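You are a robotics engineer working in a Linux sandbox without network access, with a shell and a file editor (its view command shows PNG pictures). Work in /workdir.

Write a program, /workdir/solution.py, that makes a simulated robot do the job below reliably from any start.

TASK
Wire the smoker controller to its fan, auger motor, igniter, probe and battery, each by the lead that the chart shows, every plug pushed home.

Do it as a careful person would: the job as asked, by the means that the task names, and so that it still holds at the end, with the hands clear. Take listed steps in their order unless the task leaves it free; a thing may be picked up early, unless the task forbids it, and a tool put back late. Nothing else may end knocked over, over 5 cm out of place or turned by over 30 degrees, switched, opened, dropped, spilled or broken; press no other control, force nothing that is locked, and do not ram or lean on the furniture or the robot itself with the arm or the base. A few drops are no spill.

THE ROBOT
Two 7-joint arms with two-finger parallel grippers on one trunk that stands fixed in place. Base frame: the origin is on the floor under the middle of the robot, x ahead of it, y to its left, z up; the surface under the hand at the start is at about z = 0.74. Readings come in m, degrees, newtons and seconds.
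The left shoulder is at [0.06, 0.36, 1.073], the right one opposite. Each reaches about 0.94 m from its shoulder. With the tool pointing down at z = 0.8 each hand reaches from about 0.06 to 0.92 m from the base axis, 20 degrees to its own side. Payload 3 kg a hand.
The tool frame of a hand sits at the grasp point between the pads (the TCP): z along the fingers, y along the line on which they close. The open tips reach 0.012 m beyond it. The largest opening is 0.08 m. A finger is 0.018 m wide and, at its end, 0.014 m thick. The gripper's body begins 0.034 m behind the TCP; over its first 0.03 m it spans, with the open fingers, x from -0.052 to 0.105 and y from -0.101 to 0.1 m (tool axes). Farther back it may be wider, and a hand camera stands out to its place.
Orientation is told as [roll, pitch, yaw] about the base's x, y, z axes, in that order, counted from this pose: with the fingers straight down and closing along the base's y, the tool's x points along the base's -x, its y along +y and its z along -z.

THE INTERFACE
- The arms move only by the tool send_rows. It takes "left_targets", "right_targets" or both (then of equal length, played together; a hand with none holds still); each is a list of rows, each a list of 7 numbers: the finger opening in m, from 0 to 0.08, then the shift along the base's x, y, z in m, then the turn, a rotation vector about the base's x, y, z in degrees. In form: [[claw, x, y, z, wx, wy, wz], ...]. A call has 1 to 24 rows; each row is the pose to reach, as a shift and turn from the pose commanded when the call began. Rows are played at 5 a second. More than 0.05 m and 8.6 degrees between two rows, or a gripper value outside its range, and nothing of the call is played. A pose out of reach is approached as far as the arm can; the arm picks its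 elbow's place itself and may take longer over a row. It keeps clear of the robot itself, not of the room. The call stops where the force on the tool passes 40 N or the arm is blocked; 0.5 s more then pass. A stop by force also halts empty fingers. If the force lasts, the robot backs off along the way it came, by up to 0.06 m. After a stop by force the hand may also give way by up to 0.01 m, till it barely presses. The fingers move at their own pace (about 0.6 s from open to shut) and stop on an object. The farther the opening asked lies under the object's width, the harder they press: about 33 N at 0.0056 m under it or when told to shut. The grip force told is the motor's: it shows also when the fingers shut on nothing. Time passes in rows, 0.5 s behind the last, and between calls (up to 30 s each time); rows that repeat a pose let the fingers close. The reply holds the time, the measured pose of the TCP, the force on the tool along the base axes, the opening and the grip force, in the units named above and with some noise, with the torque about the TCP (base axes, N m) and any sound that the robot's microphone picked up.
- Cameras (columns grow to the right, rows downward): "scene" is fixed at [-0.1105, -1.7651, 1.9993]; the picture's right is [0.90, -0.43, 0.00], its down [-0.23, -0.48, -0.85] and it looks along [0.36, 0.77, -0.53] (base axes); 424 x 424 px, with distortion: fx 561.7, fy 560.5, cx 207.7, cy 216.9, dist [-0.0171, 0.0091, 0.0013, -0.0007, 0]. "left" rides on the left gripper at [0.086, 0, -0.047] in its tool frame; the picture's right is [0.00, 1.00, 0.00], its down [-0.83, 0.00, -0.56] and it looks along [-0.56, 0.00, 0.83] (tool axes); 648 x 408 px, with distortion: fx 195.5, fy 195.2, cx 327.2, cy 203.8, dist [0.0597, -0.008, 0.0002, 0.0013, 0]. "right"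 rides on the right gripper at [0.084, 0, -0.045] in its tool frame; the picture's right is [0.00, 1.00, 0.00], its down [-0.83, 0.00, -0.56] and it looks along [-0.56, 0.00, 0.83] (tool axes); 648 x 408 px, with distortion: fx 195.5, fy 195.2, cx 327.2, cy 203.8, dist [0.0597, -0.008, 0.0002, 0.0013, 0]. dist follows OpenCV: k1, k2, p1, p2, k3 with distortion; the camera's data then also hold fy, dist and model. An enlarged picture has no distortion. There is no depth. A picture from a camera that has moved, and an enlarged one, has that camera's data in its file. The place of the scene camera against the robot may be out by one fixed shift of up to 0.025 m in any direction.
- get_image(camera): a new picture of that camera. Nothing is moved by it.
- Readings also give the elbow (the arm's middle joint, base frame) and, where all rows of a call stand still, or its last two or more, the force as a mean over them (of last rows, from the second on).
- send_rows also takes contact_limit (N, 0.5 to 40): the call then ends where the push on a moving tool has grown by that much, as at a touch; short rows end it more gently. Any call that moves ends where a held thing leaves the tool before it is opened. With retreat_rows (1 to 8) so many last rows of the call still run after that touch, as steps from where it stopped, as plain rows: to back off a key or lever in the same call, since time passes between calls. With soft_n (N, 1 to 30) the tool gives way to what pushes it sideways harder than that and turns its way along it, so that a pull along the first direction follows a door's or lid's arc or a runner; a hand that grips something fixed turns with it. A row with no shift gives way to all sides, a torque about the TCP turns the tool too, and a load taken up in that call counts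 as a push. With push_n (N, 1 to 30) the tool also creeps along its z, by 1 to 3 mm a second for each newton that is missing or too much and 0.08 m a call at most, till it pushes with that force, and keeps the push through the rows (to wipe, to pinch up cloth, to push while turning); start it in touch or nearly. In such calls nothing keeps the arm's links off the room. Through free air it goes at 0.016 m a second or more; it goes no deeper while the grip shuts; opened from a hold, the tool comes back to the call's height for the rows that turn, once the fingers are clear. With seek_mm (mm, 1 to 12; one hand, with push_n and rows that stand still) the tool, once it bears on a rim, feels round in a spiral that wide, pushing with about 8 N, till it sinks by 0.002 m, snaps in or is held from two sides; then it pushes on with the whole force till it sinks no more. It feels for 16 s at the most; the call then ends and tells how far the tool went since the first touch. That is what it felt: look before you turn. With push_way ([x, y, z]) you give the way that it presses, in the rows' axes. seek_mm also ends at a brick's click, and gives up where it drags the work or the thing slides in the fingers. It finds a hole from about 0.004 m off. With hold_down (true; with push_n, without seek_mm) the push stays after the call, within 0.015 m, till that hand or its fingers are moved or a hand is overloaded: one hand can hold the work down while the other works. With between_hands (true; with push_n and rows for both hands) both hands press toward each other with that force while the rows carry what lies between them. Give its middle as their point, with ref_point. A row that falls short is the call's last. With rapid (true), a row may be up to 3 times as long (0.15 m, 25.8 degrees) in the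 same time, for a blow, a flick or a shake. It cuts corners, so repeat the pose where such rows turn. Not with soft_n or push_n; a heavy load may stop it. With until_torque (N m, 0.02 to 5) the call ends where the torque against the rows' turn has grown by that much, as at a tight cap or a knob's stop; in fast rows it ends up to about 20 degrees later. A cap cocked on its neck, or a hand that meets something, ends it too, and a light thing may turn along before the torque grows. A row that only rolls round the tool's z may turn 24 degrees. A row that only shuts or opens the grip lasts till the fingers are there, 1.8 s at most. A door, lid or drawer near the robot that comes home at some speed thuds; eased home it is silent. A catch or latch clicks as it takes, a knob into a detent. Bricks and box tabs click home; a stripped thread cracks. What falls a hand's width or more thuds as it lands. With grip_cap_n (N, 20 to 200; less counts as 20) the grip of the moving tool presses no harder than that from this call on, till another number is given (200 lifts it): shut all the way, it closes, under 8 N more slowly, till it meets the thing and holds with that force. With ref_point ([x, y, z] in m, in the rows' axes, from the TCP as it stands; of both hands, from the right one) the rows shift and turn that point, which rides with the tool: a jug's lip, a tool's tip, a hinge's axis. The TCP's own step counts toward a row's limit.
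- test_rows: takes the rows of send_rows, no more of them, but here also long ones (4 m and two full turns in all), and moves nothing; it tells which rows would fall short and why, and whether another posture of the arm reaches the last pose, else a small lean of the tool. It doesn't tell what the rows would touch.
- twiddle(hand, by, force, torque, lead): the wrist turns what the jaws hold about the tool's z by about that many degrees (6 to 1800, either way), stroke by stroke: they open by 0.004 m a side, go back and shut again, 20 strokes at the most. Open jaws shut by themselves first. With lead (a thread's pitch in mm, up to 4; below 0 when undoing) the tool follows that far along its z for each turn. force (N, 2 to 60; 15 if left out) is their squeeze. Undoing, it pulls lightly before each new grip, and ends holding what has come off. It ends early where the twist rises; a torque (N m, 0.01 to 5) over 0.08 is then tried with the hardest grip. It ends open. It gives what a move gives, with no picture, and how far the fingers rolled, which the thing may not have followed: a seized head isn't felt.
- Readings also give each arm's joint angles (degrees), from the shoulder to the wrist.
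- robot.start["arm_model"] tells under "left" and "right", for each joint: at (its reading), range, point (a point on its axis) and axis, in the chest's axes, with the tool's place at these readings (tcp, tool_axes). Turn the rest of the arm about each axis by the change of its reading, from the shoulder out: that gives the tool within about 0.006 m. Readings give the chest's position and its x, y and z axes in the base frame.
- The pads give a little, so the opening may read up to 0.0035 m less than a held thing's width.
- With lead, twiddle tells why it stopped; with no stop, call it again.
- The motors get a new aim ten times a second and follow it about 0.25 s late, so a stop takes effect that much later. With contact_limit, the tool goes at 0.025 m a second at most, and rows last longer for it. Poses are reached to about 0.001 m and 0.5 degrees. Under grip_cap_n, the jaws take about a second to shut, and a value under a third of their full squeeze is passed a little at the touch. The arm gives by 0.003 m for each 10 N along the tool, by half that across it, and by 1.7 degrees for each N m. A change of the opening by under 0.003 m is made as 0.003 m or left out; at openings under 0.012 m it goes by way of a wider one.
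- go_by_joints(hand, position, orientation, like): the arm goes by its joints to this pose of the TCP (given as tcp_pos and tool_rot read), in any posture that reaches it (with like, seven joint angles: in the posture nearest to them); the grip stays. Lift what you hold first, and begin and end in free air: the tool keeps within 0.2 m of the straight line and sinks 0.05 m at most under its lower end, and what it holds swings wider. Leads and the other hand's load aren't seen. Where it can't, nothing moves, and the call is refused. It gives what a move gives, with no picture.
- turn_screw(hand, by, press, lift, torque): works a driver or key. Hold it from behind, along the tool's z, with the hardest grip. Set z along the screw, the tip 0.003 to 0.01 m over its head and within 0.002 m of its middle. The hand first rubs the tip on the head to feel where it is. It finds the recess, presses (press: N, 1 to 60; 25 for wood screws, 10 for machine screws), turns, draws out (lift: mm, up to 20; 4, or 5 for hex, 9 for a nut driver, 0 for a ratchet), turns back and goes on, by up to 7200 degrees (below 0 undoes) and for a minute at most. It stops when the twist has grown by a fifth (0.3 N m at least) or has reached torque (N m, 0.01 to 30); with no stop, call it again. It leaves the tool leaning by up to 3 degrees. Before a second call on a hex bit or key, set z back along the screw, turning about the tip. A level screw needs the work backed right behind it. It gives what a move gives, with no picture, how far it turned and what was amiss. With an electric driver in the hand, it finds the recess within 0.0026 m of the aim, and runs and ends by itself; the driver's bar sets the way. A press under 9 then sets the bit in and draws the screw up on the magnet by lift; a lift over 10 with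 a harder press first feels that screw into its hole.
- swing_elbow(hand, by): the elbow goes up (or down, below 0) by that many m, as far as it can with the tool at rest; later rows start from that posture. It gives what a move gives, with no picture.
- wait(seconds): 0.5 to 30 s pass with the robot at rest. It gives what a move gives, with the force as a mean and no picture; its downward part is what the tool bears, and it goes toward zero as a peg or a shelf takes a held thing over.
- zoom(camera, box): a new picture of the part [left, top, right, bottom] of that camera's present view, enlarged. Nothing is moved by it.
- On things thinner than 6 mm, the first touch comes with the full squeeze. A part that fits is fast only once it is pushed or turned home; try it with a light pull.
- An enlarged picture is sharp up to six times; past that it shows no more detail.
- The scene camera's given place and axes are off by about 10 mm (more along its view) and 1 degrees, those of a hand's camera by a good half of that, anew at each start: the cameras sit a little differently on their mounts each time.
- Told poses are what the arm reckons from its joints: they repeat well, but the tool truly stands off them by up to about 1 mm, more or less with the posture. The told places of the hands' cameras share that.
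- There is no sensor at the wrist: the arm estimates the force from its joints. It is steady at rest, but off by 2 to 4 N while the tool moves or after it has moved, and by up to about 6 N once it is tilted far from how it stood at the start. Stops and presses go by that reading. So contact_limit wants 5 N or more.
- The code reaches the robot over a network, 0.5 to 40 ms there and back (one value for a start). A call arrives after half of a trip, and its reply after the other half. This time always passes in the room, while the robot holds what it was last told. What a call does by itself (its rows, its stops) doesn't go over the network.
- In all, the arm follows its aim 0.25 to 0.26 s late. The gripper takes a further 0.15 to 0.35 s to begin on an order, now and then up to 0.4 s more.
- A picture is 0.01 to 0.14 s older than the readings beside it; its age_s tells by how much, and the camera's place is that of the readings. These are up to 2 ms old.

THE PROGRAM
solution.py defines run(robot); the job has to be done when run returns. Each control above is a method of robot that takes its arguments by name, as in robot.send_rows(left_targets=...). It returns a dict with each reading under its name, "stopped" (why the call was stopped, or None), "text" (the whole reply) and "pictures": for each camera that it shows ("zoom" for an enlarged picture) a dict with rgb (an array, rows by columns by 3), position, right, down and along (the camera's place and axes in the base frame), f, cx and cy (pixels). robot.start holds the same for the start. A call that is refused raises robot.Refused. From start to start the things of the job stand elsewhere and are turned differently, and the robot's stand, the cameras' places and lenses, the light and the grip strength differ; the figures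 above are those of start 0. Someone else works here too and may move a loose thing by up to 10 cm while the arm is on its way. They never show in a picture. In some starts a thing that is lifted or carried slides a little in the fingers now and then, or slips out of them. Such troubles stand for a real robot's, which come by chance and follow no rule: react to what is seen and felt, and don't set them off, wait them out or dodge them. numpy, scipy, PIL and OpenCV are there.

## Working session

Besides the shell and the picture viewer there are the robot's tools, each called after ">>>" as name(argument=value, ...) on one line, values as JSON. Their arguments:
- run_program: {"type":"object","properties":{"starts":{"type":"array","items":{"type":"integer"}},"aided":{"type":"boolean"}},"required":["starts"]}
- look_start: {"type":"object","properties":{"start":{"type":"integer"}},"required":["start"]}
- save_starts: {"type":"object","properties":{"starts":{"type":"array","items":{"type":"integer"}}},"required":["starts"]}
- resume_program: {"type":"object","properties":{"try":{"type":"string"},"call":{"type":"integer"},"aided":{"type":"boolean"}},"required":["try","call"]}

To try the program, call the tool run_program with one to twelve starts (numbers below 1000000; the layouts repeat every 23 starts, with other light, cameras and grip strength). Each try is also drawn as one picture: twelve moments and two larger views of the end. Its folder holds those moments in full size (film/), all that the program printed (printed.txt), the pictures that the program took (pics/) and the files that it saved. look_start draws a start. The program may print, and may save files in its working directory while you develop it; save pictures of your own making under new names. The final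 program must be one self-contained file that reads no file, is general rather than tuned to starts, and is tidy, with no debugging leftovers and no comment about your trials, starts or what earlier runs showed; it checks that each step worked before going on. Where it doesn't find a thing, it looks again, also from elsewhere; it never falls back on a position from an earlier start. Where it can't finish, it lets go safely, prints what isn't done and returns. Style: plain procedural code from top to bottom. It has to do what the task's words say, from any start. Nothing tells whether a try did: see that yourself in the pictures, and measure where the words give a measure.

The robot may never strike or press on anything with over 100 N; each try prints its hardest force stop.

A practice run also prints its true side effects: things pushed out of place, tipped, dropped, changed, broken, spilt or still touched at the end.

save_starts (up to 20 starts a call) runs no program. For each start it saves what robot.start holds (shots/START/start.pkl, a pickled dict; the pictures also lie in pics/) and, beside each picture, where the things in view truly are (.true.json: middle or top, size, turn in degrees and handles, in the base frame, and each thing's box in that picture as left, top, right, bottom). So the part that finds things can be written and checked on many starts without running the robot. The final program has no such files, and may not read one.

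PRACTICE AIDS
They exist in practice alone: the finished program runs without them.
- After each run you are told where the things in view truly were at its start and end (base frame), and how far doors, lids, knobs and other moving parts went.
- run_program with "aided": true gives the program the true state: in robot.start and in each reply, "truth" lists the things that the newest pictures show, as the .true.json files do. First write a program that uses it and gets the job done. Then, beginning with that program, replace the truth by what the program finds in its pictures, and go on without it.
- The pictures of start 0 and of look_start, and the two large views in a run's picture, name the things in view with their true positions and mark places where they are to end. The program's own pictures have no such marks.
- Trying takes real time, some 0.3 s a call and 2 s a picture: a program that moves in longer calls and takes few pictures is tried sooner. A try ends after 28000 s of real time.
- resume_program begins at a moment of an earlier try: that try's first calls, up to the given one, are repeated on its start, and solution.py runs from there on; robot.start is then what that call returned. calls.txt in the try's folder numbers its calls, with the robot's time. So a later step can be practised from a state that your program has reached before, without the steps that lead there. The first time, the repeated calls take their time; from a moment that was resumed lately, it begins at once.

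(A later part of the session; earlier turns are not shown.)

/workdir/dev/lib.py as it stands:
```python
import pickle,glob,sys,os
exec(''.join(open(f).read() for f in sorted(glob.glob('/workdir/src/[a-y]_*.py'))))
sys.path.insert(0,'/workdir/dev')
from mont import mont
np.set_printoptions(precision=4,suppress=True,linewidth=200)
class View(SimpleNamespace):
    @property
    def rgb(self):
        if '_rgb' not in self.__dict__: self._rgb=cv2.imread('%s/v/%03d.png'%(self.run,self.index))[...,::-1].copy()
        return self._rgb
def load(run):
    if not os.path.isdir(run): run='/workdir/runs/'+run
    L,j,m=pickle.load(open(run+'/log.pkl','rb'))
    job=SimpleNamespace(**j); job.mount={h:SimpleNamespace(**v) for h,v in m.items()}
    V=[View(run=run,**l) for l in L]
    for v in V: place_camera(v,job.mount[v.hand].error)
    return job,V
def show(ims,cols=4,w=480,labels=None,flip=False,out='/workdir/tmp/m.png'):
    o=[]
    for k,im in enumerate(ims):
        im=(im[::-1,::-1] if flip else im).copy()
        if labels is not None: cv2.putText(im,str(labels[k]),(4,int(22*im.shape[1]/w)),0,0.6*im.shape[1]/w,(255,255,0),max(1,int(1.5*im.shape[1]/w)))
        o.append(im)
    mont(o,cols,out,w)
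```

```bash
cd /workdir; cat dev/seq.py; cat dev/brief.py; cat dev/trace.py
```

```text
# usage: seq.py RUN first last [step mm] -> tmp/m.png : top-down mosaics of the surveys with the actions that followed
exec(open('/workdir/dev/lib.py').read())
import re
run=sys.argv[1]; job,V=load(run)
first,last=int(sys.argv[2]),int(sys.argv[3]); mm=float(sys.argv[4]) if len(sys.argv)>4 else 2.0
L,R=(float(sys.argv[5]),float(sys.argv[6])) if len(sys.argv)>5 else (0.56,-0.52)
lines=open('/workdir/runs/%s/trace.txt'%run).read().splitlines()
S=[i for i,l in enumerate(lines) if l.startswith('SURVEY')]
def mosaic(views):
    st=mm/1000
    pts=grid(on_panel(job,-0.01,L,0.003-SOCKET_HEIGHT),-job.left*st,-job.inward*st,int((L-R)/st),int(0.31/st))
    out=np.zeros((*pts.shape[:2],3),np.uint8); near=np.full(pts.shape[:2],np.inf)
    for v in views:
        im,ins=resample(v,pts,cv2.GaussianBlur(v.rgb,(0,0),0.5*mm)); d=np.where(ins,np.linalg.norm(pts-v.origin,axis=2),np.inf)
        out[d<near]=im[d<near]; near=np.minimum(near,d)
    return out
def px(o,l): return (int((L-l)*1000/mm),int((o+0.01)*1000/mm))
ims=[]
for n in range(first,min(last+1,len(S))):
    i=S[n]; v=int(re.search(r' v(\d+)',lines[i]).group(1)); im=mosaic(V[v:v+4])
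    txt='%d v%d'%(n,v)
    for l in lines[i+1:S[n+1] if n+1<len(S) else None]:
        m=re.search(r'\(([\d.]+) ([+-][\d.]+) h(-?\d+)\)',l)
        if m and (l.startswith(' take') or l.startswith('   place')):
            o,a,h=map(float,m.groups()); c=(255,255,0) if l.startswith(' take') else (0,255,255)
            p=px(o,a); q=px(o-0.03*np.cos(np.radians(h)),a+0.03*np.sin(np.radians(h)))
            cv2.circle(im,p,3,c,1); cv2.line(im,p,q,c,1)
            if l.startswith(' take'): txt+=' '+' '.join(l.split()[2:5])
        if 'plug_in' in l: txt+=' ->'+l.split()[2]
        if 'snap' in l: txt+=' OK'
        if 'thud' in l: txt+=' THUD'
        if '-> None' in l: txt+=' none'
    cv2.putText(im,txt,(2,im.shape[0]-4),0,0.45,(255,255,255),1)
    ims.append(np.pad(im,((1,1),(1,1),(0,0))))
cols=max(1,1650//ims[0].shape[1]); cols=min(cols,len(ims))
while len(ims)%cols: ims.append(ims[0]*0)
cv2.imwrite('/workdir/tmp/m.png',np.vstack([np.hstack(ims[k:k+cols]) for k in range(0,len(ims),cols)])[...,::-1])
print(len(S),'surveys')
# compact trace: brief.py RUN [first survey] [last]
import sys,re
L=open('/workdir/runs/%s/trace.txt'%sys.argv[1]).read().splitlines()
a=int(sys.argv[2]) if len(sys.argv)>2 else 0; b=int(sys.argv[3]) if len(sys.argv)>3 else 999
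n=-1; out=''
for l in L:
    if l.startswith('SURVEY'):
        n+=1
        if a<=n<=b: out+='\n%d %s %s:'%(n,l.split()[1],l.split()[5][0])
        continue
    if not a<=n<=b: continue
    w=l.split()
    if w[0]=='direct': out+=' d'+w[1]
    elif w[0]=='take': out+=' | %s %s %s %s c%s'%(w[1][:4],w[2][0],w[3][0].upper(),('body' if w[4]=='body' else w[5]),w[w.index('cost')+1])
    elif w[0]=='shut': out+=(' %s %s'%(w[1],w[2]) if abs(float(w[2][2:]))>1.5 or not(0.002<float(w[1][2:])<0.0032 or 0.011<float(w[1][2:])<0.0126) else '')
    elif w[0]=='plug_in': out+=' ->%s %s'%(w[2],w[4])
    elif w[0]=='push': out+=' %s(%s %s %s)%s%s'%(w[1][0],w[2],w[3],w[4],' %ss'%w[8] if int(w[8])>6 else '',' SNAP' if 'snap' in l else '')
    elif w[0]=='!!':
        m=re.search(r'at (\d+) N',l); out+=' !!%s %s'%(w[1],m.group(1)+'N' if m else ' '.join(w[3:])[:90])
    elif w[0] in('place','ring'): pass
    elif w[0]=='UNWIND': out+=' U'+w[1]
    else: out+=' '+' '.join(w)[:70]
print(out)
# ======== dev tracing
import io, builtins, inspect
np.set_printoptions(precision=3, suppress=True, linewidth=200)
NAMES = ['orange', 'red', 'purple', 'green', 'white']
_out = open('trace.txt', 'w', buffering=1)
_print = builtins.print
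def print(*a):
    _print(*a, file=_out)
    if a and str(a[0]).startswith(('All', 'Not')): _print(*a)
def _pp(job, p):
    o, l, u = panel_place(job, p[:3]); return '(%.3f %+.3f h%.0f)' % (o, l, p[3])
NCALL = [0]
class _R:
    def __init__(s, r): s._r = r; s.start = r.start; s.Refused = r.Refused
    def __getattr__(s, n):
        f = getattr(s._r, n)
        def g(**k):
            NCALL[0] += 1
            r = f(**k)
            h = [l for l in r['text'].splitlines() if l.startswith('heard') and 'snap' not in l or 'short' in l]
            st = r.get('stopped') or ''
            if (st and 'it sank and bears' not in st) or h: print('   !! #%d t%.0f' % (NCALL[0], r.get('t', 0)), st[:160], [x[:170] for x in h])
            return r
        return g
_run = run
def run(robot):
    return _run(_R(robot))
_move = move
def move(job, paths, *a, **k):
    ok = _move(job, paths, *a, **k)
    if not ok: print('   move failed', inspect.stack()[1].function, {h: np.round((job.aim[h] - p[-1]) * [1000, 1000, 1000, 1, 1, 1]) for h, p in paths.items()})
    return ok
_map = map_table
def map_table(job, views):
    scene = _map(job, views)
    print('SURVEY #%d v%d t%.0f lead %s home %s' % (NCALL[0], views[0].index, job.reading['t'], NAMES[job.lead], sorted(job.home)),
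          ' '.join(NAMES[p.lead][0] + _pp(job, np.r_[p.middle, p.heading]) for ps in scene.plugs for p in ps))
    return scene
_take = take
def take(job, scene, g, aim):
    print(' take', inspect.stack()[2].function, NAMES[g.lead], g.hand, 'body' if hasattr(g, 'socket') else 'cable s=%.2f o=%.3f' % (2 * LEG - g.hang, g.opening), _pp(job, g.pose), 'cost %.2f' % g.cost, '#%d v%d' % (NCALL[0], len(LOG)))
    if hasattr(g, 'goal'): print('   place', _pp(job, np.r_[g.goal[:3], g.pointing]), 'hand %.0f' % g.goal[3])
    m = _take(job, scene, g, aim)
    if not m: print('   -> None')
    return m
_sf = set_fingers
def set_fingers(job, hand, o):
    was = job.opening[hand]; w = _sf(job, hand, o)
    if o == 0: print('   shut w=%.4f z=%.1f F' % (w, (measured_pose(job, hand)[2] - job.table - TOUCH) * 1000), force_on(job, hand), 'open %.3f' % was, 'q', np.round(job.reading[hand + '_joint angles']).astype(int).tolist())
    return w
_pg = plugging_grip
def plugging_grip(job, scene):
    g = _pg(job, scene); print('   direct %.2f' % (g.cost if g else np.inf)); return g
_pi = plug_in
def plug_in(job, scene, g):
    print('   plug_in socket', g.socket, '#%d v%d' % (NCALL[0], len(LOG))); return _pi(job, scene, g)
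_ss = sight_socket
_S = [None]
def sight_socket(job, g):
    h = _S[0] = _ss(job, g)
    if h is not None: print('   ring', np.round((h - socket_pose(job, g.socket, 0))[:3] * 1000, 1), 'bias', np.round(job.bias[g.hand] * 1000, 1))
    return h
_press = press
def press(job, hand, steps, **k):
    t = job.reading['t']; s = _press(job, hand, steps, **k)
    print('   push %s %.1f %.1f %.1f lean %.0f dt %.0f' % ('seek' if 'seek_mm' in k else 'rock', *((job.aim[hand] - _S[0])[:3] * 1000), job.aim[hand][4], job.reading['t'] - t), 'snap' if s else '', 'F%.0f' % force_on(job, hand)[0])
    return s
_un = unplug
def unplug(job, scene, s):
    print('   UNPLUG', s, '#%d' % NCALL[0]); return _un(job, scene, s)
_cs = check_sockets
def check_sockets(job):
    _cs(job); print('   CHECK', sorted(job.home), 't%.0f' % job.reading['t'])
_uw = unwind
def unwind(job, hand, goal):
    q, t = np.round(job.reading[hand + '_joint angles']), job.reading['t']; _uw(job, hand, goal)
    print('   UNWIND', hand[0], q.astype(int).tolist(), '->', np.round(job.reading[hand + '_joint angles']).astype(int).tolist(), 'dt %.1f' % (job.reading['t'] - t), np.round(job.aim[hand] - goal, 3))
_so = shake_off
def shake_off(job, hand):
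    print('   SHAKE', hand[0], '#%d v%d' % (NCALL[0], len(LOG))); return _so(job, hand)
```

```bash
cd /workdir && python3 dev/seq.py 021_start140 0 19 2.0 0.56 -0.52 && sed -n 1,5p runs/021_start140/trace.txt | cut -c1-250; ls runs/021_start140 | head -20
```

```text
25 surveys
   UNWIND l [-36, 48, 55, 79, -32, 92, 20] -> [4, 34, -2, 81, 2, 85, 1] dt 3.1 [ 0.    -0.    -0.    -0.03  -0.1   -0.282]
SURVEY #41 v26 t27 lead orange home [] o(0.133 -0.228 h-127) o(0.173 -0.209 h-119) r(0.161 +0.210 h114) r(0.201 +0.191 h115) p(0.084 -0.314 h-73) p(0.127 -0.329 h-70) g(0.158 +0.390 h88) g(0.113 +0.388 h87) w(0.091 +0.010 h78) w(0.019 +0.025 h81)
 take make_room purple right cable s=0.23 o=0.020 (0.174 -0.137 h22) cost 0.29 #41 v30
   place (0.173 -0.263 h-75) hand 16
   shut w=0.0020 z=0.8 F [-0.6 -2.2  6.3] open 0.020 q [7, 47, 18, 108, -79, 13, 75]
calls.txt
film
film.png
log.pkl
pics
printed.txt
solution.py
trace.txt
v
```

View /workdir/tmp/m.png

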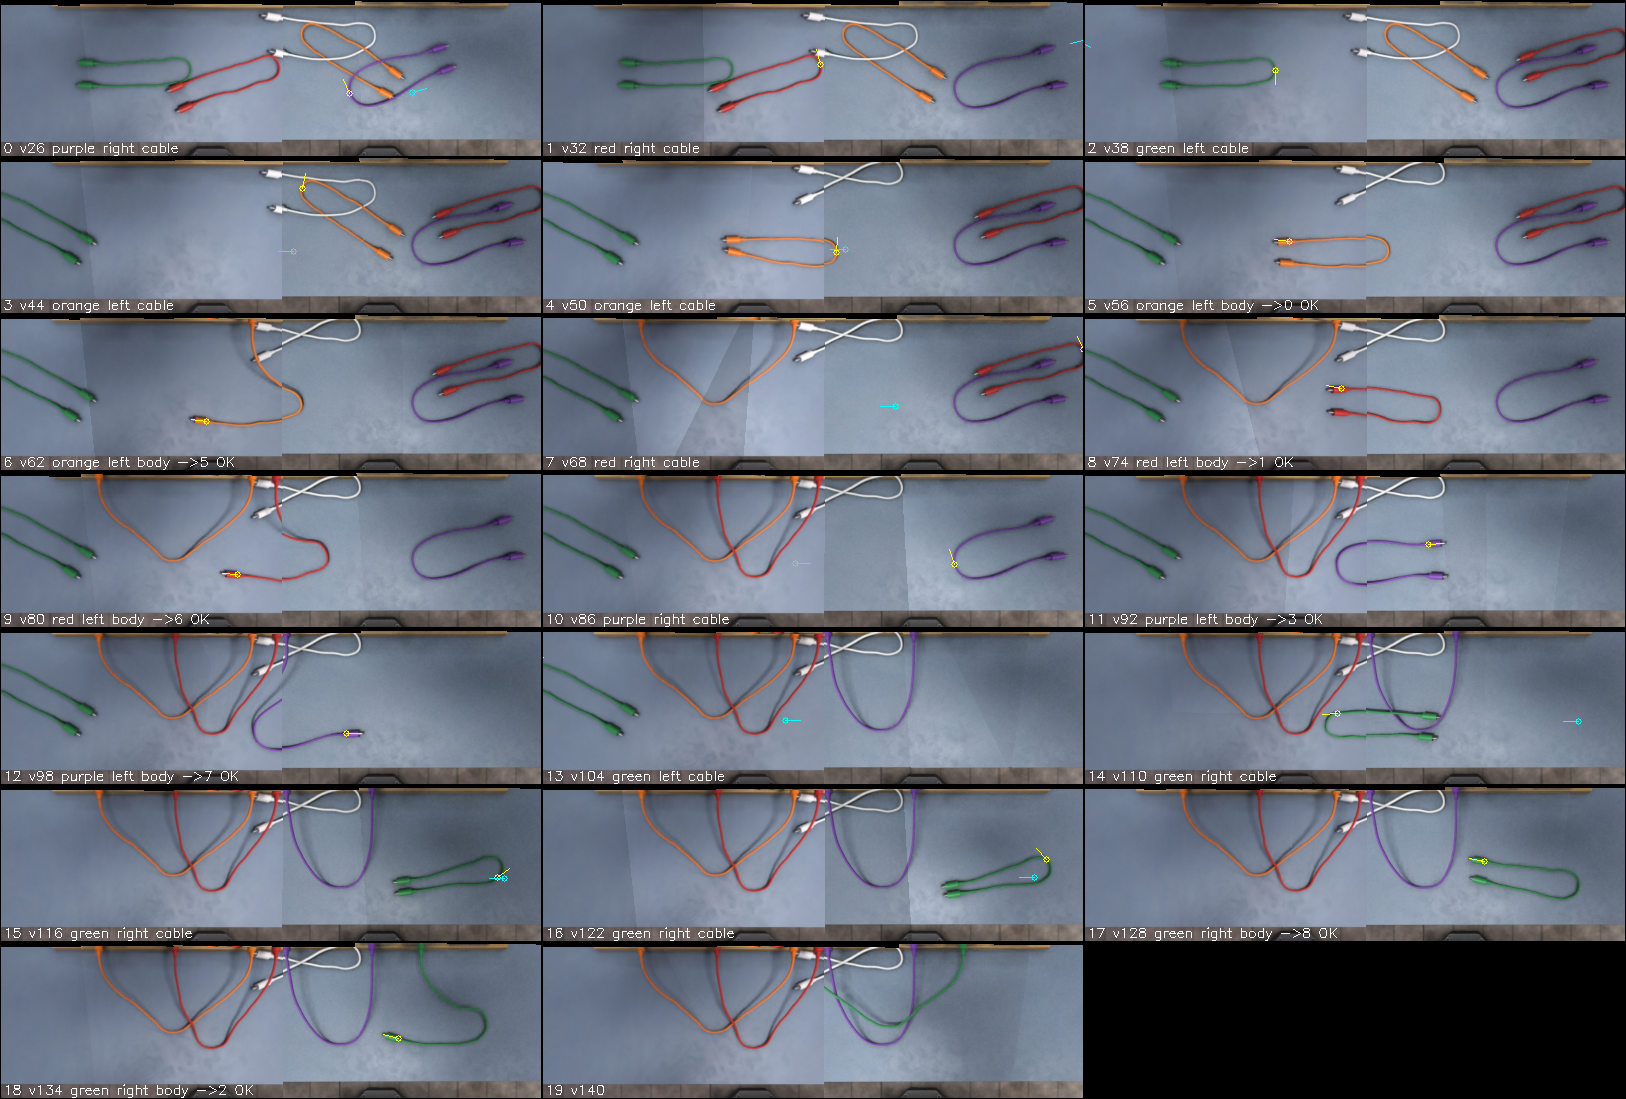

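```bash
cd /workdir && cat dev/dry.py; cat dev/lib.py; cat tmp/s1.py; python3 dev/dry.py 021_start140 "[0,1,2,3,4,5]"
```

```text
# dry.py RUN a b : what the present planner would do on the logged surveys of a run
exec(open('/workdir/dev/lib.py').read())
exec(open('/workdir/src/z_run.py').read())
import re,time
N=['orange','red','purple','green','white']
def pp(p): o,l,u=panel_place(job,p[:3]); return '(%.3f %+.3f h%.0f)'%(o,l,p[3])
def move_lead(job,scene,g): print('  lift',N[g.lead][0],g.hand[0],pp(g.pose),'->',pp(np.r_[g.goal[:3],g.pointing]),'hand %.0f c%.2f'%(g.goal[3],g.cost),end='')
def take(job,scene,g,aim): print('  plug',g.hand[0],pp(g.pose),'o%.3f'%g.opening,'->',g.socket,'c%.2f'%g.cost,end='')
def unplug(job,scene,s): print('  unplug',end='')
run=sys.argv[1]; job,V=load(run)
S=[l for l in open('/workdir/runs/%s/trace.txt'%run) if l.startswith('SURVEY')]
for n in eval(sys.argv[2]):
    l=S[n]; v=int(re.search(r' v(\d+)',l).group(1)); job.lead=N.index(l.split()[5]); job.home=dict.fromkeys(eval(re.search(r'home (\[.*?\])',l).group(1)))
    job.unplugged=[]
    job.tried,job.moves,job.misses=[],[0]*5,dict.fromkeys(HANDS,0)
    t=time.time(); scene=map_table(job,V[v:v+4]); print(n,N[job.lead][0],[len(p) for p in scene.plugs],end='')
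    g=plugging_grip(job,scene); print(' d%.2f'%(g.cost if g else np.inf),end='')
    make_room(job,scene) or advance(job,scene,0); print('  %.1fs'%(time.time()-t))
import pickle,glob,sys,os
exec(''.join(open(f).read() for f in sorted(glob.glob('/workdir/src/[a-y]_*.py'))))
sys.path.insert(0,'/workdir/dev')
from mont import mont
np.set_printoptions(precision=4,suppress=True,linewidth=200)
class View(SimpleNamespace):
    @property
    def rgb(self):
        if '_rgb' not in self.__dict__: self._rgb=cv2.imread('%s/v/%03d.png'%(self.run,self.index))[...,::-1].copy()
        return self._rgb
def load(run):
    if not os.path.isdir(run): run='/workdir/runs/'+run
    L,j,m=pickle.load(open(run+'/log.pkl','rb'))
    job=SimpleNamespace(**j); job.mount={h:SimpleNamespace(**v) for h,v in m.items()}
    V=[View(run=run,**l) for l in L]
    for v in V: place_camera(v,job.mount[v.hand].error)
    return job,V
def show(ims,cols=4,w=480,labels=None,flip=False,out='/workdir/tmp/m.png'):
    o=[]
    for k,im in enumerate(ims):
        im=(im[::-1,::-1] if flip else im).copy()
        if labels is not None: cv2.putText(im,str(labels[k]),(4,int(22*im.shape[1]/w)),0,0.6*im.shape[1]/w,(255,255,0),max(1,int(1.5*im.shape[1]/w)))
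        o.append(im)
    mont(o,cols,out,w)
exec(open('/workdir/dev/lib.py').read())
job,V=load(sys.argv[1]); idx=eval(sys.argv[2])
cols=int(sys.argv[3]) if len(sys.argv)>3 else 4
w=int(sys.argv[4]) if len(sys.argv)>4 else 400
show([V[i].rgb for i in idx],cols,w,['%d %s'%(i,V[i].tag[:8]) for i in idx],flip=len(sys.argv)>5)
0 o [2, 2, 2, 2, 2] d13.64  lift p r (0.174 -0.137 h22) -> (0.173 -0.263 h-75) hand 16 c0.29  3.7s
1 o [2, 2, 2, 2, 2] d12.97  lift r r (0.116 +0.006 h12) -> (0.068 -0.524 h105) hand 10 c1.26  3.3s
2 o [2, 2, 2, 2, 2] d13.07  lift g l (0.128 +0.180 h-179) -> (0.068 +0.575 h-120) hand -33 c1.72  2.8s
3 o [2, 2, 2, 2, 2] d13.03  lift o l (0.050 -0.042 h-14) -> (0.177 -0.025 h90) hand -164 c0.69  2.6s
4 o [2, 2, 2, 2, 2] d2.92  lift o l (0.178 -0.026 h-5) -> (0.173 -0.044 h90) hand -1 c0.31  2.4s
5 o [2, 2, 2, 2, 2] d0.07  plug l (0.157 +0.151 h82) o0.026 -> 0 c0.07  1.9s
```

```bash
cd /workdir && python3 dev/seq.py 021_start140 3 4 0.6 0.12 -0.3
```

```text
25 surveys
```

View /workdir/tmp/m.png

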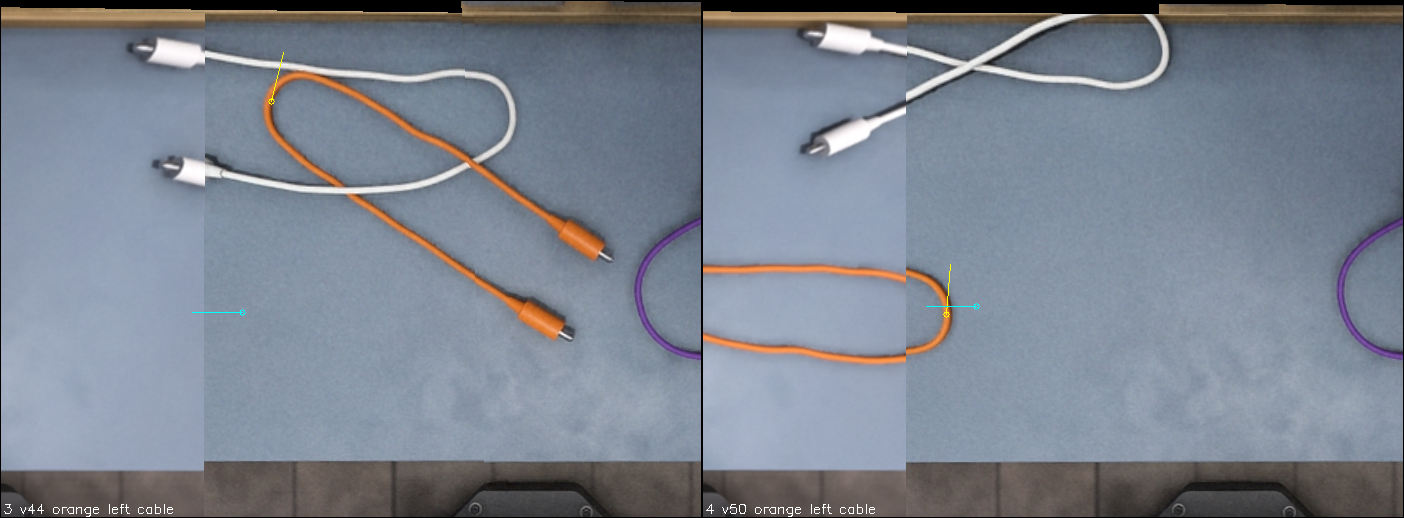

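```bash
cd /workdir && for s in 155 149 156 150; do echo "== $s"; python3 dev/brief.py 021_start$s | cut -c1-260; done
```

```text
== 155

0 #41 o: | make p R s=0.22 c0.59
1 #59 o: | make r R s=0.22 c1.13
2 #77 o: | make o L s=0.22 c0.54 w=0.0000 z=3.3 -> None
3 #89 o: | make g L s=0.21 c4.32
4 #107 o: | make g L s=0.23 c1.72
5 #125 o: | make w R s=0.18 c2.28
6 #143 o: d10.63 | adva o L s=0.23 c0.62
7 #161 o: d0.00 | wire o L body c0.00 ->5 v72 s(2.8 0.2 -0.7) SNAP
8 #179 o: d0.00 | wire o L body c0.00 ->0 v78 s(2.0 -0.3 -0.8) SNAP
9 #197 r: dinf | adva r R s=0.23 c0.84
10 #215 r: d0.39 | wire r L body c0.39 ->1 v90 s(1.7 -1.6 -1.0) 12s SNAP
11 #233 r: d0.08 | wire r L body c0.08 ->6 v96 s(1.8 -0.7 -1.0) SNAP
12 #251 p: | make w R s=0.23 c0.70
13 #269 p: d7.47 | adva p R s=0.22 c0.38
14 #287 p: d0.00 | wire p L body c0.00 ->3 v114 s(2.4 -0.2 -0.8) SNAP
15 #305 p: d0.00 | wire p L body c0.00 ->7 v120 s(2.5 -0.3 -1.0) SNAP
16 #323 g: | make w R s=0.23 c0.23
17 #341 g: d8.42 | adva g L s=0.23 c1.57
18 #359 g: d1.28 | wire g L body c1.28 -> None
19 #368 g: d1.86 | adva g L s=0.23 c1.73
20 #386 g: d0.00 | wire g R body c0.00 ->8 v149 s(2.8 -0.6 1.2) 7s SNAP
21 #404 g: d0.75 | wire g L body c0.75 ->2 v155 s(2.4 -0.5 -0.8) SNAP
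22 #422 w: d0.18 | wire w R body c0.18 ->9 v161 s(3.4 -0.2 0.9) 7s SNAP
23 #440 w: d0.09 | wire w R body c0.09 ->4 v167 s(4.1 -0.6 1.0) SNAP CHECK [0, 1, 2, 3, 4, 5, 6, 7, 8, 9] t776 All five leads are plugged in at both ends.
== 149

0 #43 o: | make g R s=0.23 c0.50
1 #61 o: | make r R s=0.23 c1.57 w=0.0020 z=0.6
2 #79 o: d8.11 | adva o L s=0.23 c0.36
3 #97 o: dinf | adva o L s=0.13 c2.40 -> None
4 #106 o: dinf | adva o L s=0.09 c2.40 -> None
5 #115 o: dinf | adva o L s=0.13 c2.60 -> None
6 #124 o: dinf | adva o L s=0.11 c2.62 -> None
7 #133 o: dinf | adva o L s=0.05 c3.23 -> None
8 #142 o: dinf | adva o L s=0.22 c0.46 -> None
9 #151 o: dinf | adva o L s=0.23 c0.38 -> None
10 #160 o: dinf | adva o L s=0.23 c0.49 -> None
11 #169 o: dinf | adva o L s=0.20 c0.98 -> None
12 #178 o: dinf | adva o L s=0.21 c0.62 -> None
13 #187 o: dinf | adva o L s=0.18 c1.02
14 #205 o: dinf | adva o L s=0.04 c2.89 -> None
15 #214 o: dinf | adva o L s=0.05 c3.60 -> None
16 #223 o: dinf | adva o L s=0.04 c4.38 !!#227 stopped in row 7 (left hand): the force on the tool changed by as much as was asked; the c move failed touch_down {'left': array([ 1., -1., 12., -0., 0., 0.])} -> None
17 #234 o: dinf | adva o L s=0.12 c2.43 -> None
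18 #243 o: dinf | adva o L s=0.04 c3.22
19 #262 o: d4.41 | wire o L body c4.41 ->5 v131 s(1.5 -0.8 -0.6) SNAP
20 #280 o: d0.29 | wire o L body c0.29 ->0 v137 s(3.3 -1.1 -0.7) SNAP
21 #299 r: dinf | adva r R s=0.23 c0.68
22 #317 r: d0.18 | wire r R body c0.18 ->1 v149 s(4.9 -0.1 1.7) SNAP
23 #335 r: d0.07 | wire r L body c0.07 ->6 v155 s(0.5 -0.8 -0.5) SNAP
24 #353 p: | make w R s=0.21 c3.09
25 #371 p: dinf | adva p R s=0.23 c0.27 w=0.0016 z=0.4
26 #389 p: d0.10 | wire p L body c0.10 ->3 v173 s(2.3 -1.1 -0.5) SNAP
27 #407 p: d0.25 | wire p R body c0.25 ->7 v179 s(4.7 -0.3 1.2) SNAP
28 #425 g: d0.45 | wire g R body c0.45 ->8 v185 s(5.1 -0.1 2.0) SNAP
29 #443 g: d0.00 | wire g R body c0.00 ->2 v191 s(3.3 0.0 1.9) SNAP
30 #461 w: d4.24 | adva w R s=0.19 c0.72 Ur
31 #481 w: d0.36 | wire w R body c0.36 ->9 v203 s(4.2 -0.4 1.6) SNAP
32 #499 w: d0.16 | wire w R body c0.16 ->4 v209 s(0.2 -0.8 6.2) 10s r(0.4 -1.0 3.9) r(3.3 -0.7 5.3) !!#515 stopped in row 6 (right hand): the held thing left the tool; the commanded pose is now the move failed plug_in {'right': array([ 2., -1., 6., -0., 0., 0.
33 #523 w: dinf
34 #528 w: dinf UNPLUG 9 #528 w=0.0118 z=40.0 !!#533 ['heard: pop'] CHECK [0, 1, 2, 3, 5, 6, 7, 8] t821
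35 #548 w: dinf | adva w R s=0.23 c1.63 !!#555 stopped in row 4 (right hand): the force on the tool changed by as much as was asked; the  move failed carry {'right': array([ 3., 2., -138., 0., 0., -0.])} SHAKE r #560 v227
36 #566 w: dinf | adva w R s=0.23 c1.67 !!#573 stopped in row 4 (right hand): the force on the tool changed by as much as was asked; the  move failed carry {'right': array([ 0., -2., -147., -1., -0., 0.])} move failed rise {'right': array([-4., -0., 0., 1., -0
37 #584 w: dinf | adva w R s=0.22 c1.68
38 #602 w: d0.14 | wire w L body c0.14 ->4 v243 s(-0.8 -0.2 -0.2) 8s r(1.8 -0.8 -3.4) SNAP
39 #622 w: d0.00 | wire w R body c0.00 ->9 v249 s(5.2 -0.4 1.5) SNAP CHECK [0, 1, 2, 3, 4, 5, 6, 7, 8, 9] t979 All five leads are plugged in at both ends.
== 156

0 #41 o: | make r R s=0.23 c0.76 w=0.0019 z=0.0
1 #59 o: | make g L s=0.22 c3.41
2 #77 o: d11.62 | adva o L s=0.22 c0.60 SHAKE l #90 v44
3 #97 o: dinf | adva o L s=0.16 c1.19
4 #115 o: d2.02 | adva o L s=0.19 c0.33 w=0.0019 z=0.0
5 #133 o: d0.14 | wire o L body c0.14 ->5 v61 s(-4.6 -0.5 1.8) 17s r(-1.8 -0.4 -3.2) SNAP
6 #153 o: d0.00 | wire o L body c0.00 ->0 v67 s(-0.7 -0.9 -1.8) 7s r(-1.1 -0.8 -4.2) r(2.5 -0.6 2.4) s(0.6 -0.4 1.4) SNAP
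7 #179 r: | make g R s=0.20 c1.05
8 #197 r: | make w L s=0.16 c2.60
9 #215 r: | make w L s=0.19 c1.55 Ul
10 #235 r: | make w L s=0.23 c0.95
11 #253 r: dinf | adva r R s=0.23 c0.82 w=0.0018 z=0.0
12 #271 r: d0.62 | wire r R body c0.62 ->1 v103 s(3.1 0.8 1.5) SNAP
13 #289 r: d0.50 | wire r L body c0.50 ->6 v109 s(0.9 -0.6 -0.8) SNAP
14 #307 p: | make g R s=0.23 c0.28 w=0.0019 z=-0.2
15 #325 p: dinf | adva p R s=0.22 c0.31 w=0.0014 z=-0.2
16 #343 p: d0.10 | wire p L body c0.10 ->3 v127 s(2.7 -0.6 -0.5) SNAP
17 #361 p: d0.11 | wire p R body c0.11 ->7 v133 s(1.6 0.7 0.8) SNAP
18 #379 g: d0.46 | wire g R body c0.46 ->8 v139 s(0.1 -0.3 1.8) 11s r(3.7 0.1 -0.2) SNAP
19 #399 g: d0.00 | wire g R body c0.00 ->2 v145 s(2.5 0.7 0.9) SNAP
20 #417 w: dinf | adva w L s=0.21 c2.31
21 #435 w: d0.10 | wire w L body c0.10 ->4 v157 s(3.9 -0.2 -0.7) 9s SNAP
22 #453 w: d0.34 | wire w R body c0.34 ->9 v163 s(4.0 0.5 0.8) SNAP CHECK [0, 1, 2, 3, 4, 5, 6, 7, 8, 9] t823 All five leads are plugged in at both ends.
== 150

0 #41 o: | make g L s=0.23 c1.61
1 #59 o: | make r R s=0.23 c1.17
2 #77 o: d9.57 | adva o L s=0.22 c0.45
3 #95 o: d0.00 | wire o L body c0.00 ->5 v49 s(3.0 0.2 -0.7) SNAP
4 #113 o: d0.00 | wire o L body c0.00 ->0 v55 s(2.9 -0.1 -0.3) SNAP
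5 #131 r: dinf | adva r R s=0.22 c0.86
6 #149 r: d0.43 | wire r R body c0.43 ->1 v67 s(2.3 0.8 1.1) SNAP
7 #167 r: d0.30 | wire r L body c0.30 ->6 v73 s(1.5 0.2 -0.8) SNAP
8 #185 p: | make g R s=0.23 c0.47
9 #203 p: | make w L s=0.18 c3.63
10 #221 p: dinf | adva p R s=0.20 c1.29
11 #239 p: d0.10 | wire p L body c0.10 ->3 v97 s(2.9 -0.0 -1.1) SNAP
12 #257 p: d0.40 | wire p R body c0.40 ->7 v103 s(-0.8 -1.0 7.0) 18s r(-0.6 -0.2 7.2) r(3.8 -0.2 7.7) !!#273 stopped in row 6 (right hand): the held thing left the tool; the commanded pose is now the move failed plug_in {'right': array([ 7., -1., 8., -0., 1., 
13 #281 p: dinf
14 #286 p: dinf UNPLUG 3 #286 w=0.0118 z=39.4 !!#291 ['heard: pop'] CHECK [0, 1, 5, 6] t483
15 #306 p: dinf | adva p R s=0.22 c0.99
16 #324 p: dinf | adva p R s=0.22 c1.26 !!#329 40N
17 #342 p: d2.09 | adva p L s=0.18 c1.37
18 #360 p: dinf | adva p R s=0.21 c0.61
19 #378 p: dinf | adva p R s=0.22 c0.75
20 #396 p: dinf | adva p R s=0.23 c0.79
21 #414 p: d1.10 | wire p R body c1.10 w=0.0186 z=0.5 -> None
22 #426 p: d1.10 | wire p R body c1.10 ->7 v162 s(-2.5 -0.4 2.6) 18s r(-1.4 0.2 -2.0) r(3.6 0.3 3.2) SNAP
23 #448 p: d0.00 | wire p R body c0.00 ->3 v168 s(1.5 0.9 1.5) SNAP
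24 #466 g: d0.42 | wire g R body c0.42 ->8 v174 s(1.7 0.4 1.3) SNAP
25 #484 g: d0.00 | wire g R body c0.00 ->2 v180 s(2.9 0.9 1.2) SNAP
26 #503 w: dinf | adva w L s=0.21 c2.51
27 #521 w: dinf | adva w R s=0.23 c1.08
28 #541 w: d0.08 | wire w R body c0.08 ->9 v198 s(2.0 1.1 1.3) SNAP
29 #559 w: d0.02 | wire w R body c0.02 ->4 v204 s(2.9 1.0 1.9) SNAP CHECK [0, 1, 2, 3, 4, 5, 6, 7, 8, 9] t965 All five leads are plugged in at both ends.
```

```bash
cd /workdir && python3 dev/seq.py 021_start149 2 21 1.6 0.56 -0.1
```

```text
40 surveys
```

View /workdir/tmp/m.png

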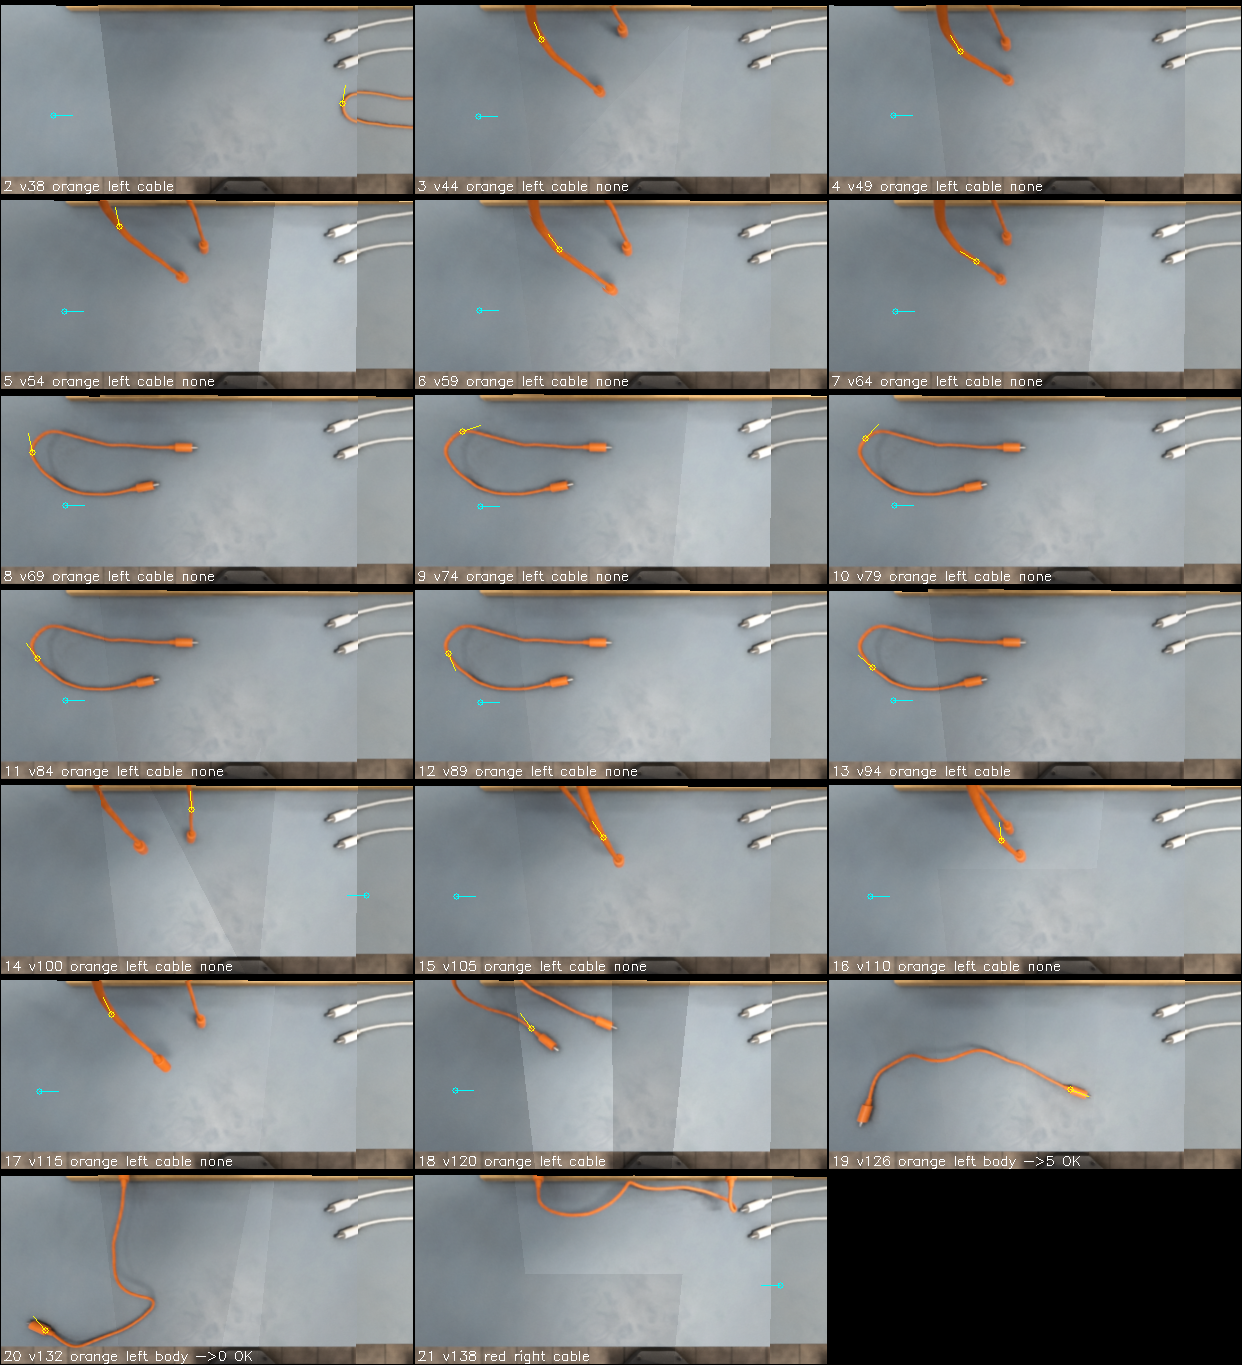

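```bash
cd /workdir && grep -n -A6 "SURVEY #79 \|SURVEY #187 " runs/021_start149/trace.txt | cut -c1-220; python3 tmp/s1.py 021_start149 "[42,43,44,45,48,73,98,99]" 4 400; sed -n 80,98p runs/021_start149/calls.txt | cut -c1-200
```

```text
11:SURVEY #79 v38 t98 lead orange home [] o(0.158 -0.194 h-98) o(0.201 -0.189 h-98) r(0.060 -0.339 h89) r(0.108 -0.340 h87) p(0.035 -0.409 h-78) p(0.078 -0.415 h-79) g(0.173 -0.256 h92) g(0.137 -0.275 h100) w(0.045 +0.02
12-   direct 8.11
13- take advance orange left cable s=0.23 o=0.020 (0.154 +0.014 h-10) cost 0.36 #79 v42
14-   place (0.173 +0.476 h-90) hand -3
15-   shut w=0.0022 z=-0.2 F [-4.1  1.2  5.1] open 0.020 q [40, 46, -11, 109, -25, 3, 47]
16-SURVEY #97 v44 t131 lead orange home [] o(0.140 +0.263 h-129) o(0.037 +0.228 h-160) r(0.060 -0.339 h89) r(0.109 -0.340 h87) p(0.035 -0.409 h-79) p(0.078 -0.417 h-79) g(0.173 -0.256 h91) g(0.137 -0.275 h100) w(0.045 +0
17-   direct inf
--
66:SURVEY #187 v94 t232 lead orange home [] o(0.142 +0.329 h-79) o(0.080 +0.268 h-91) r(0.060 -0.339 h89) r(0.109 -0.340 h87) p(0.035 -0.409 h-79) p(0.078 -0.416 h-79) g(0.173 -0.256 h91) g(0.137 -0.275 h100) w(0.045 +0.
67-   direct inf
68- take advance orange left cable s=0.18 o=0.020 (0.121 +0.490 h49) cost 1.02 #187 v98
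69-   place (0.173 +0.457 h-90) hand 37
70-   shut w=0.0028 z=-0.4 F [0.2 1.8 5.5] open 0.020 q [2, 42, -17, 118, -37, -2, 64]
71-SURVEY #205 v100 t269 lead orange home [] o(0.095 +0.336 h-140) o(0.077 +0.257 h-180) r(0.060 -0.339 h89) r(0.109 -0.340 h87) p(0.035 -0.409 h-78) p(0.078 -0.415 h-79) g(0.173 -0.256 h91) g(0.136 -0.274 h100) w(0.045 
72-   direct inf
80 102.6 s send_rows
81 102.6 s zoom
82 104.8 s send_rows
83 106.7 s send_rows
84 108.0 s send_rows
85 108.9 s send_rows
86 118.2 s send_rows
87 120.3 s send_rows
88 123.8 s send_rows
89 125.1 s send_rows
90 126.4 s send_rows
91 128.3 s send_rows
92 128.3 s zoom
93 130.7 s send_rows
94 130.7 s zoom
95 130.7 s zoom
96 130.8 s zoom
97 130.8 s zoom
98 135.6 s send_rows
```

View /workdir/tmp/m.png

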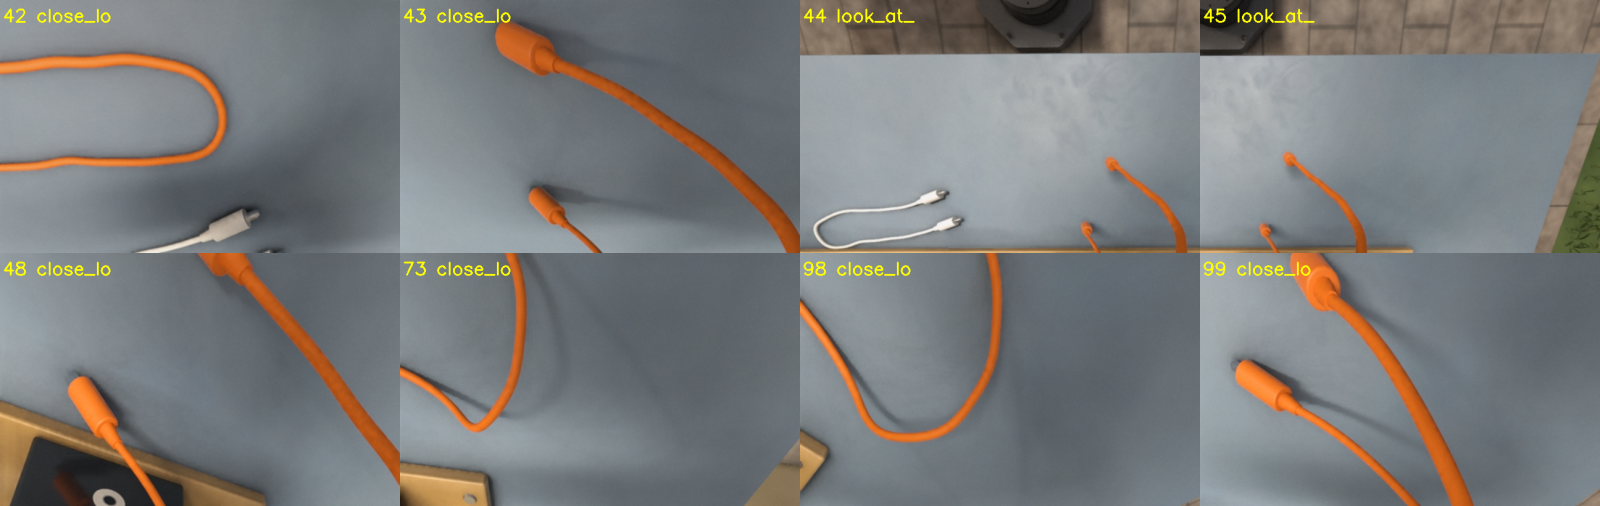

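```bash
cd /workdir && cat dev/state.py; cat dev/mk.sh; cat dev/log.py; ls dev; ls runs | grep -E "^01[789]"
```

```text
# state.py RUN -> prints python source that rebuilds the job of that run (for resume experiments)
import sys,pickle,base64,numpy as np
from types import SimpleNamespace
L,j,m=pickle.load(open('/workdir/runs/%s/log.pkl'%sys.argv[1],'rb'))
def plain(v):
    if isinstance(v,np.ndarray): return ('A',v.tolist())
    if isinstance(v,np.generic): return v.item()
    if isinstance(v,dict): return {k:plain(x) for k,x in v.items()}
    if isinstance(v,list): return [plain(x) for x in v]
    if isinstance(v,tuple): return tuple(plain(x) for x in v)
    return v
keep=('shoulder','free','left','inward','ahead','middle','table','sockets','ports','colours')
print('_STATE=%r'%(plain(({k:j[k] for k in keep},m)),))
print('''
def _un(v):
    if isinstance(v,tuple) and len(v)==2 and isinstance(v[0],str) and v[0]=='A': return np.array(v[1])
    if isinstance(v,dict): return {k:_un(x) for k,x in v.items()}
    if isinstance(v,list): return [_un(x) for x in v]
    if isinstance(v,tuple): return tuple(_un(x) for x in v)
    return v
def restore(robot,home,lead):
    j,m=_un(_STATE)
    job=SimpleNamespace(robot=robot,reading=robot.start,heard='',aim={},home=set(home),lead=lead,failed=[],moves=[0]*5,**j)
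    job.mount={h:SimpleNamespace(**v) for h,v in m.items()}
    for v in job.mount.values(): v.lens['rgb']=np.zeros((408,648,3),np.uint8)
    job.aim={h:measured_pose(job,h) for h in HANDS}
    job.opening={h:(0.0 if robot.start[h+'_gripper_force']>5 else robot.start[h+'_width']) for h in HANDS}
    return job
''')
#!/bin/bash
# usage: mk.sh [experiment file]  -> solution.py with dev logging
cd /workdir
if [ -n "$1" ]; then cat src/[a-y]_*.py dev/log.py $1 > solution.py; else cat src/[a-z]_*.py dev/log.py dev/trace.py > solution.py; fi
python3 -m py_compile solution.py && echo built


# ======== dev logging
import pickle, os, time
_look = look
LOG = []
def look(job, hand, points):
    view = _look(job, hand, points)
    import inspect
    view.tag = inspect.stack()[1].function
    view.index = len(LOG)
    view.t = job.reading['t']
    os.makedirs('v', exist_ok=True)
    cv2.imwrite('v/%03d.png' % view.index, view.rgb[..., ::-1])
    LOG.append({k: v for k, v in vars(view).items() if k != 'rgb'} | {'aim': job.aim[hand].copy(), 'width': job.reading[hand + '_width']})
    pickle.dump((LOG, {k: v for k, v in vars(job).items() if k not in ('robot', 'reading', 'mount', 'map')},
                 {h: {k: (v if k != 'lens' else {a: b for a, b in v.items() if a != 'rgb'}) for k, v in vars(m).items()} for h, m in job.mount.items()}), open('log.pkl', 'wb'))
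    return view
base.py
brief.py
dry.py
firsts.py
geo.py
land.py
lib.py
log.py
mk.sh
mont.py
scenes.py
seq.py
state.py
trace.py
x1.py
x2.py
x20.py
x21.py
x3.py
x4.py
x5.py
x6.py
x7.py
017_start0
018_start12
019_start4
```

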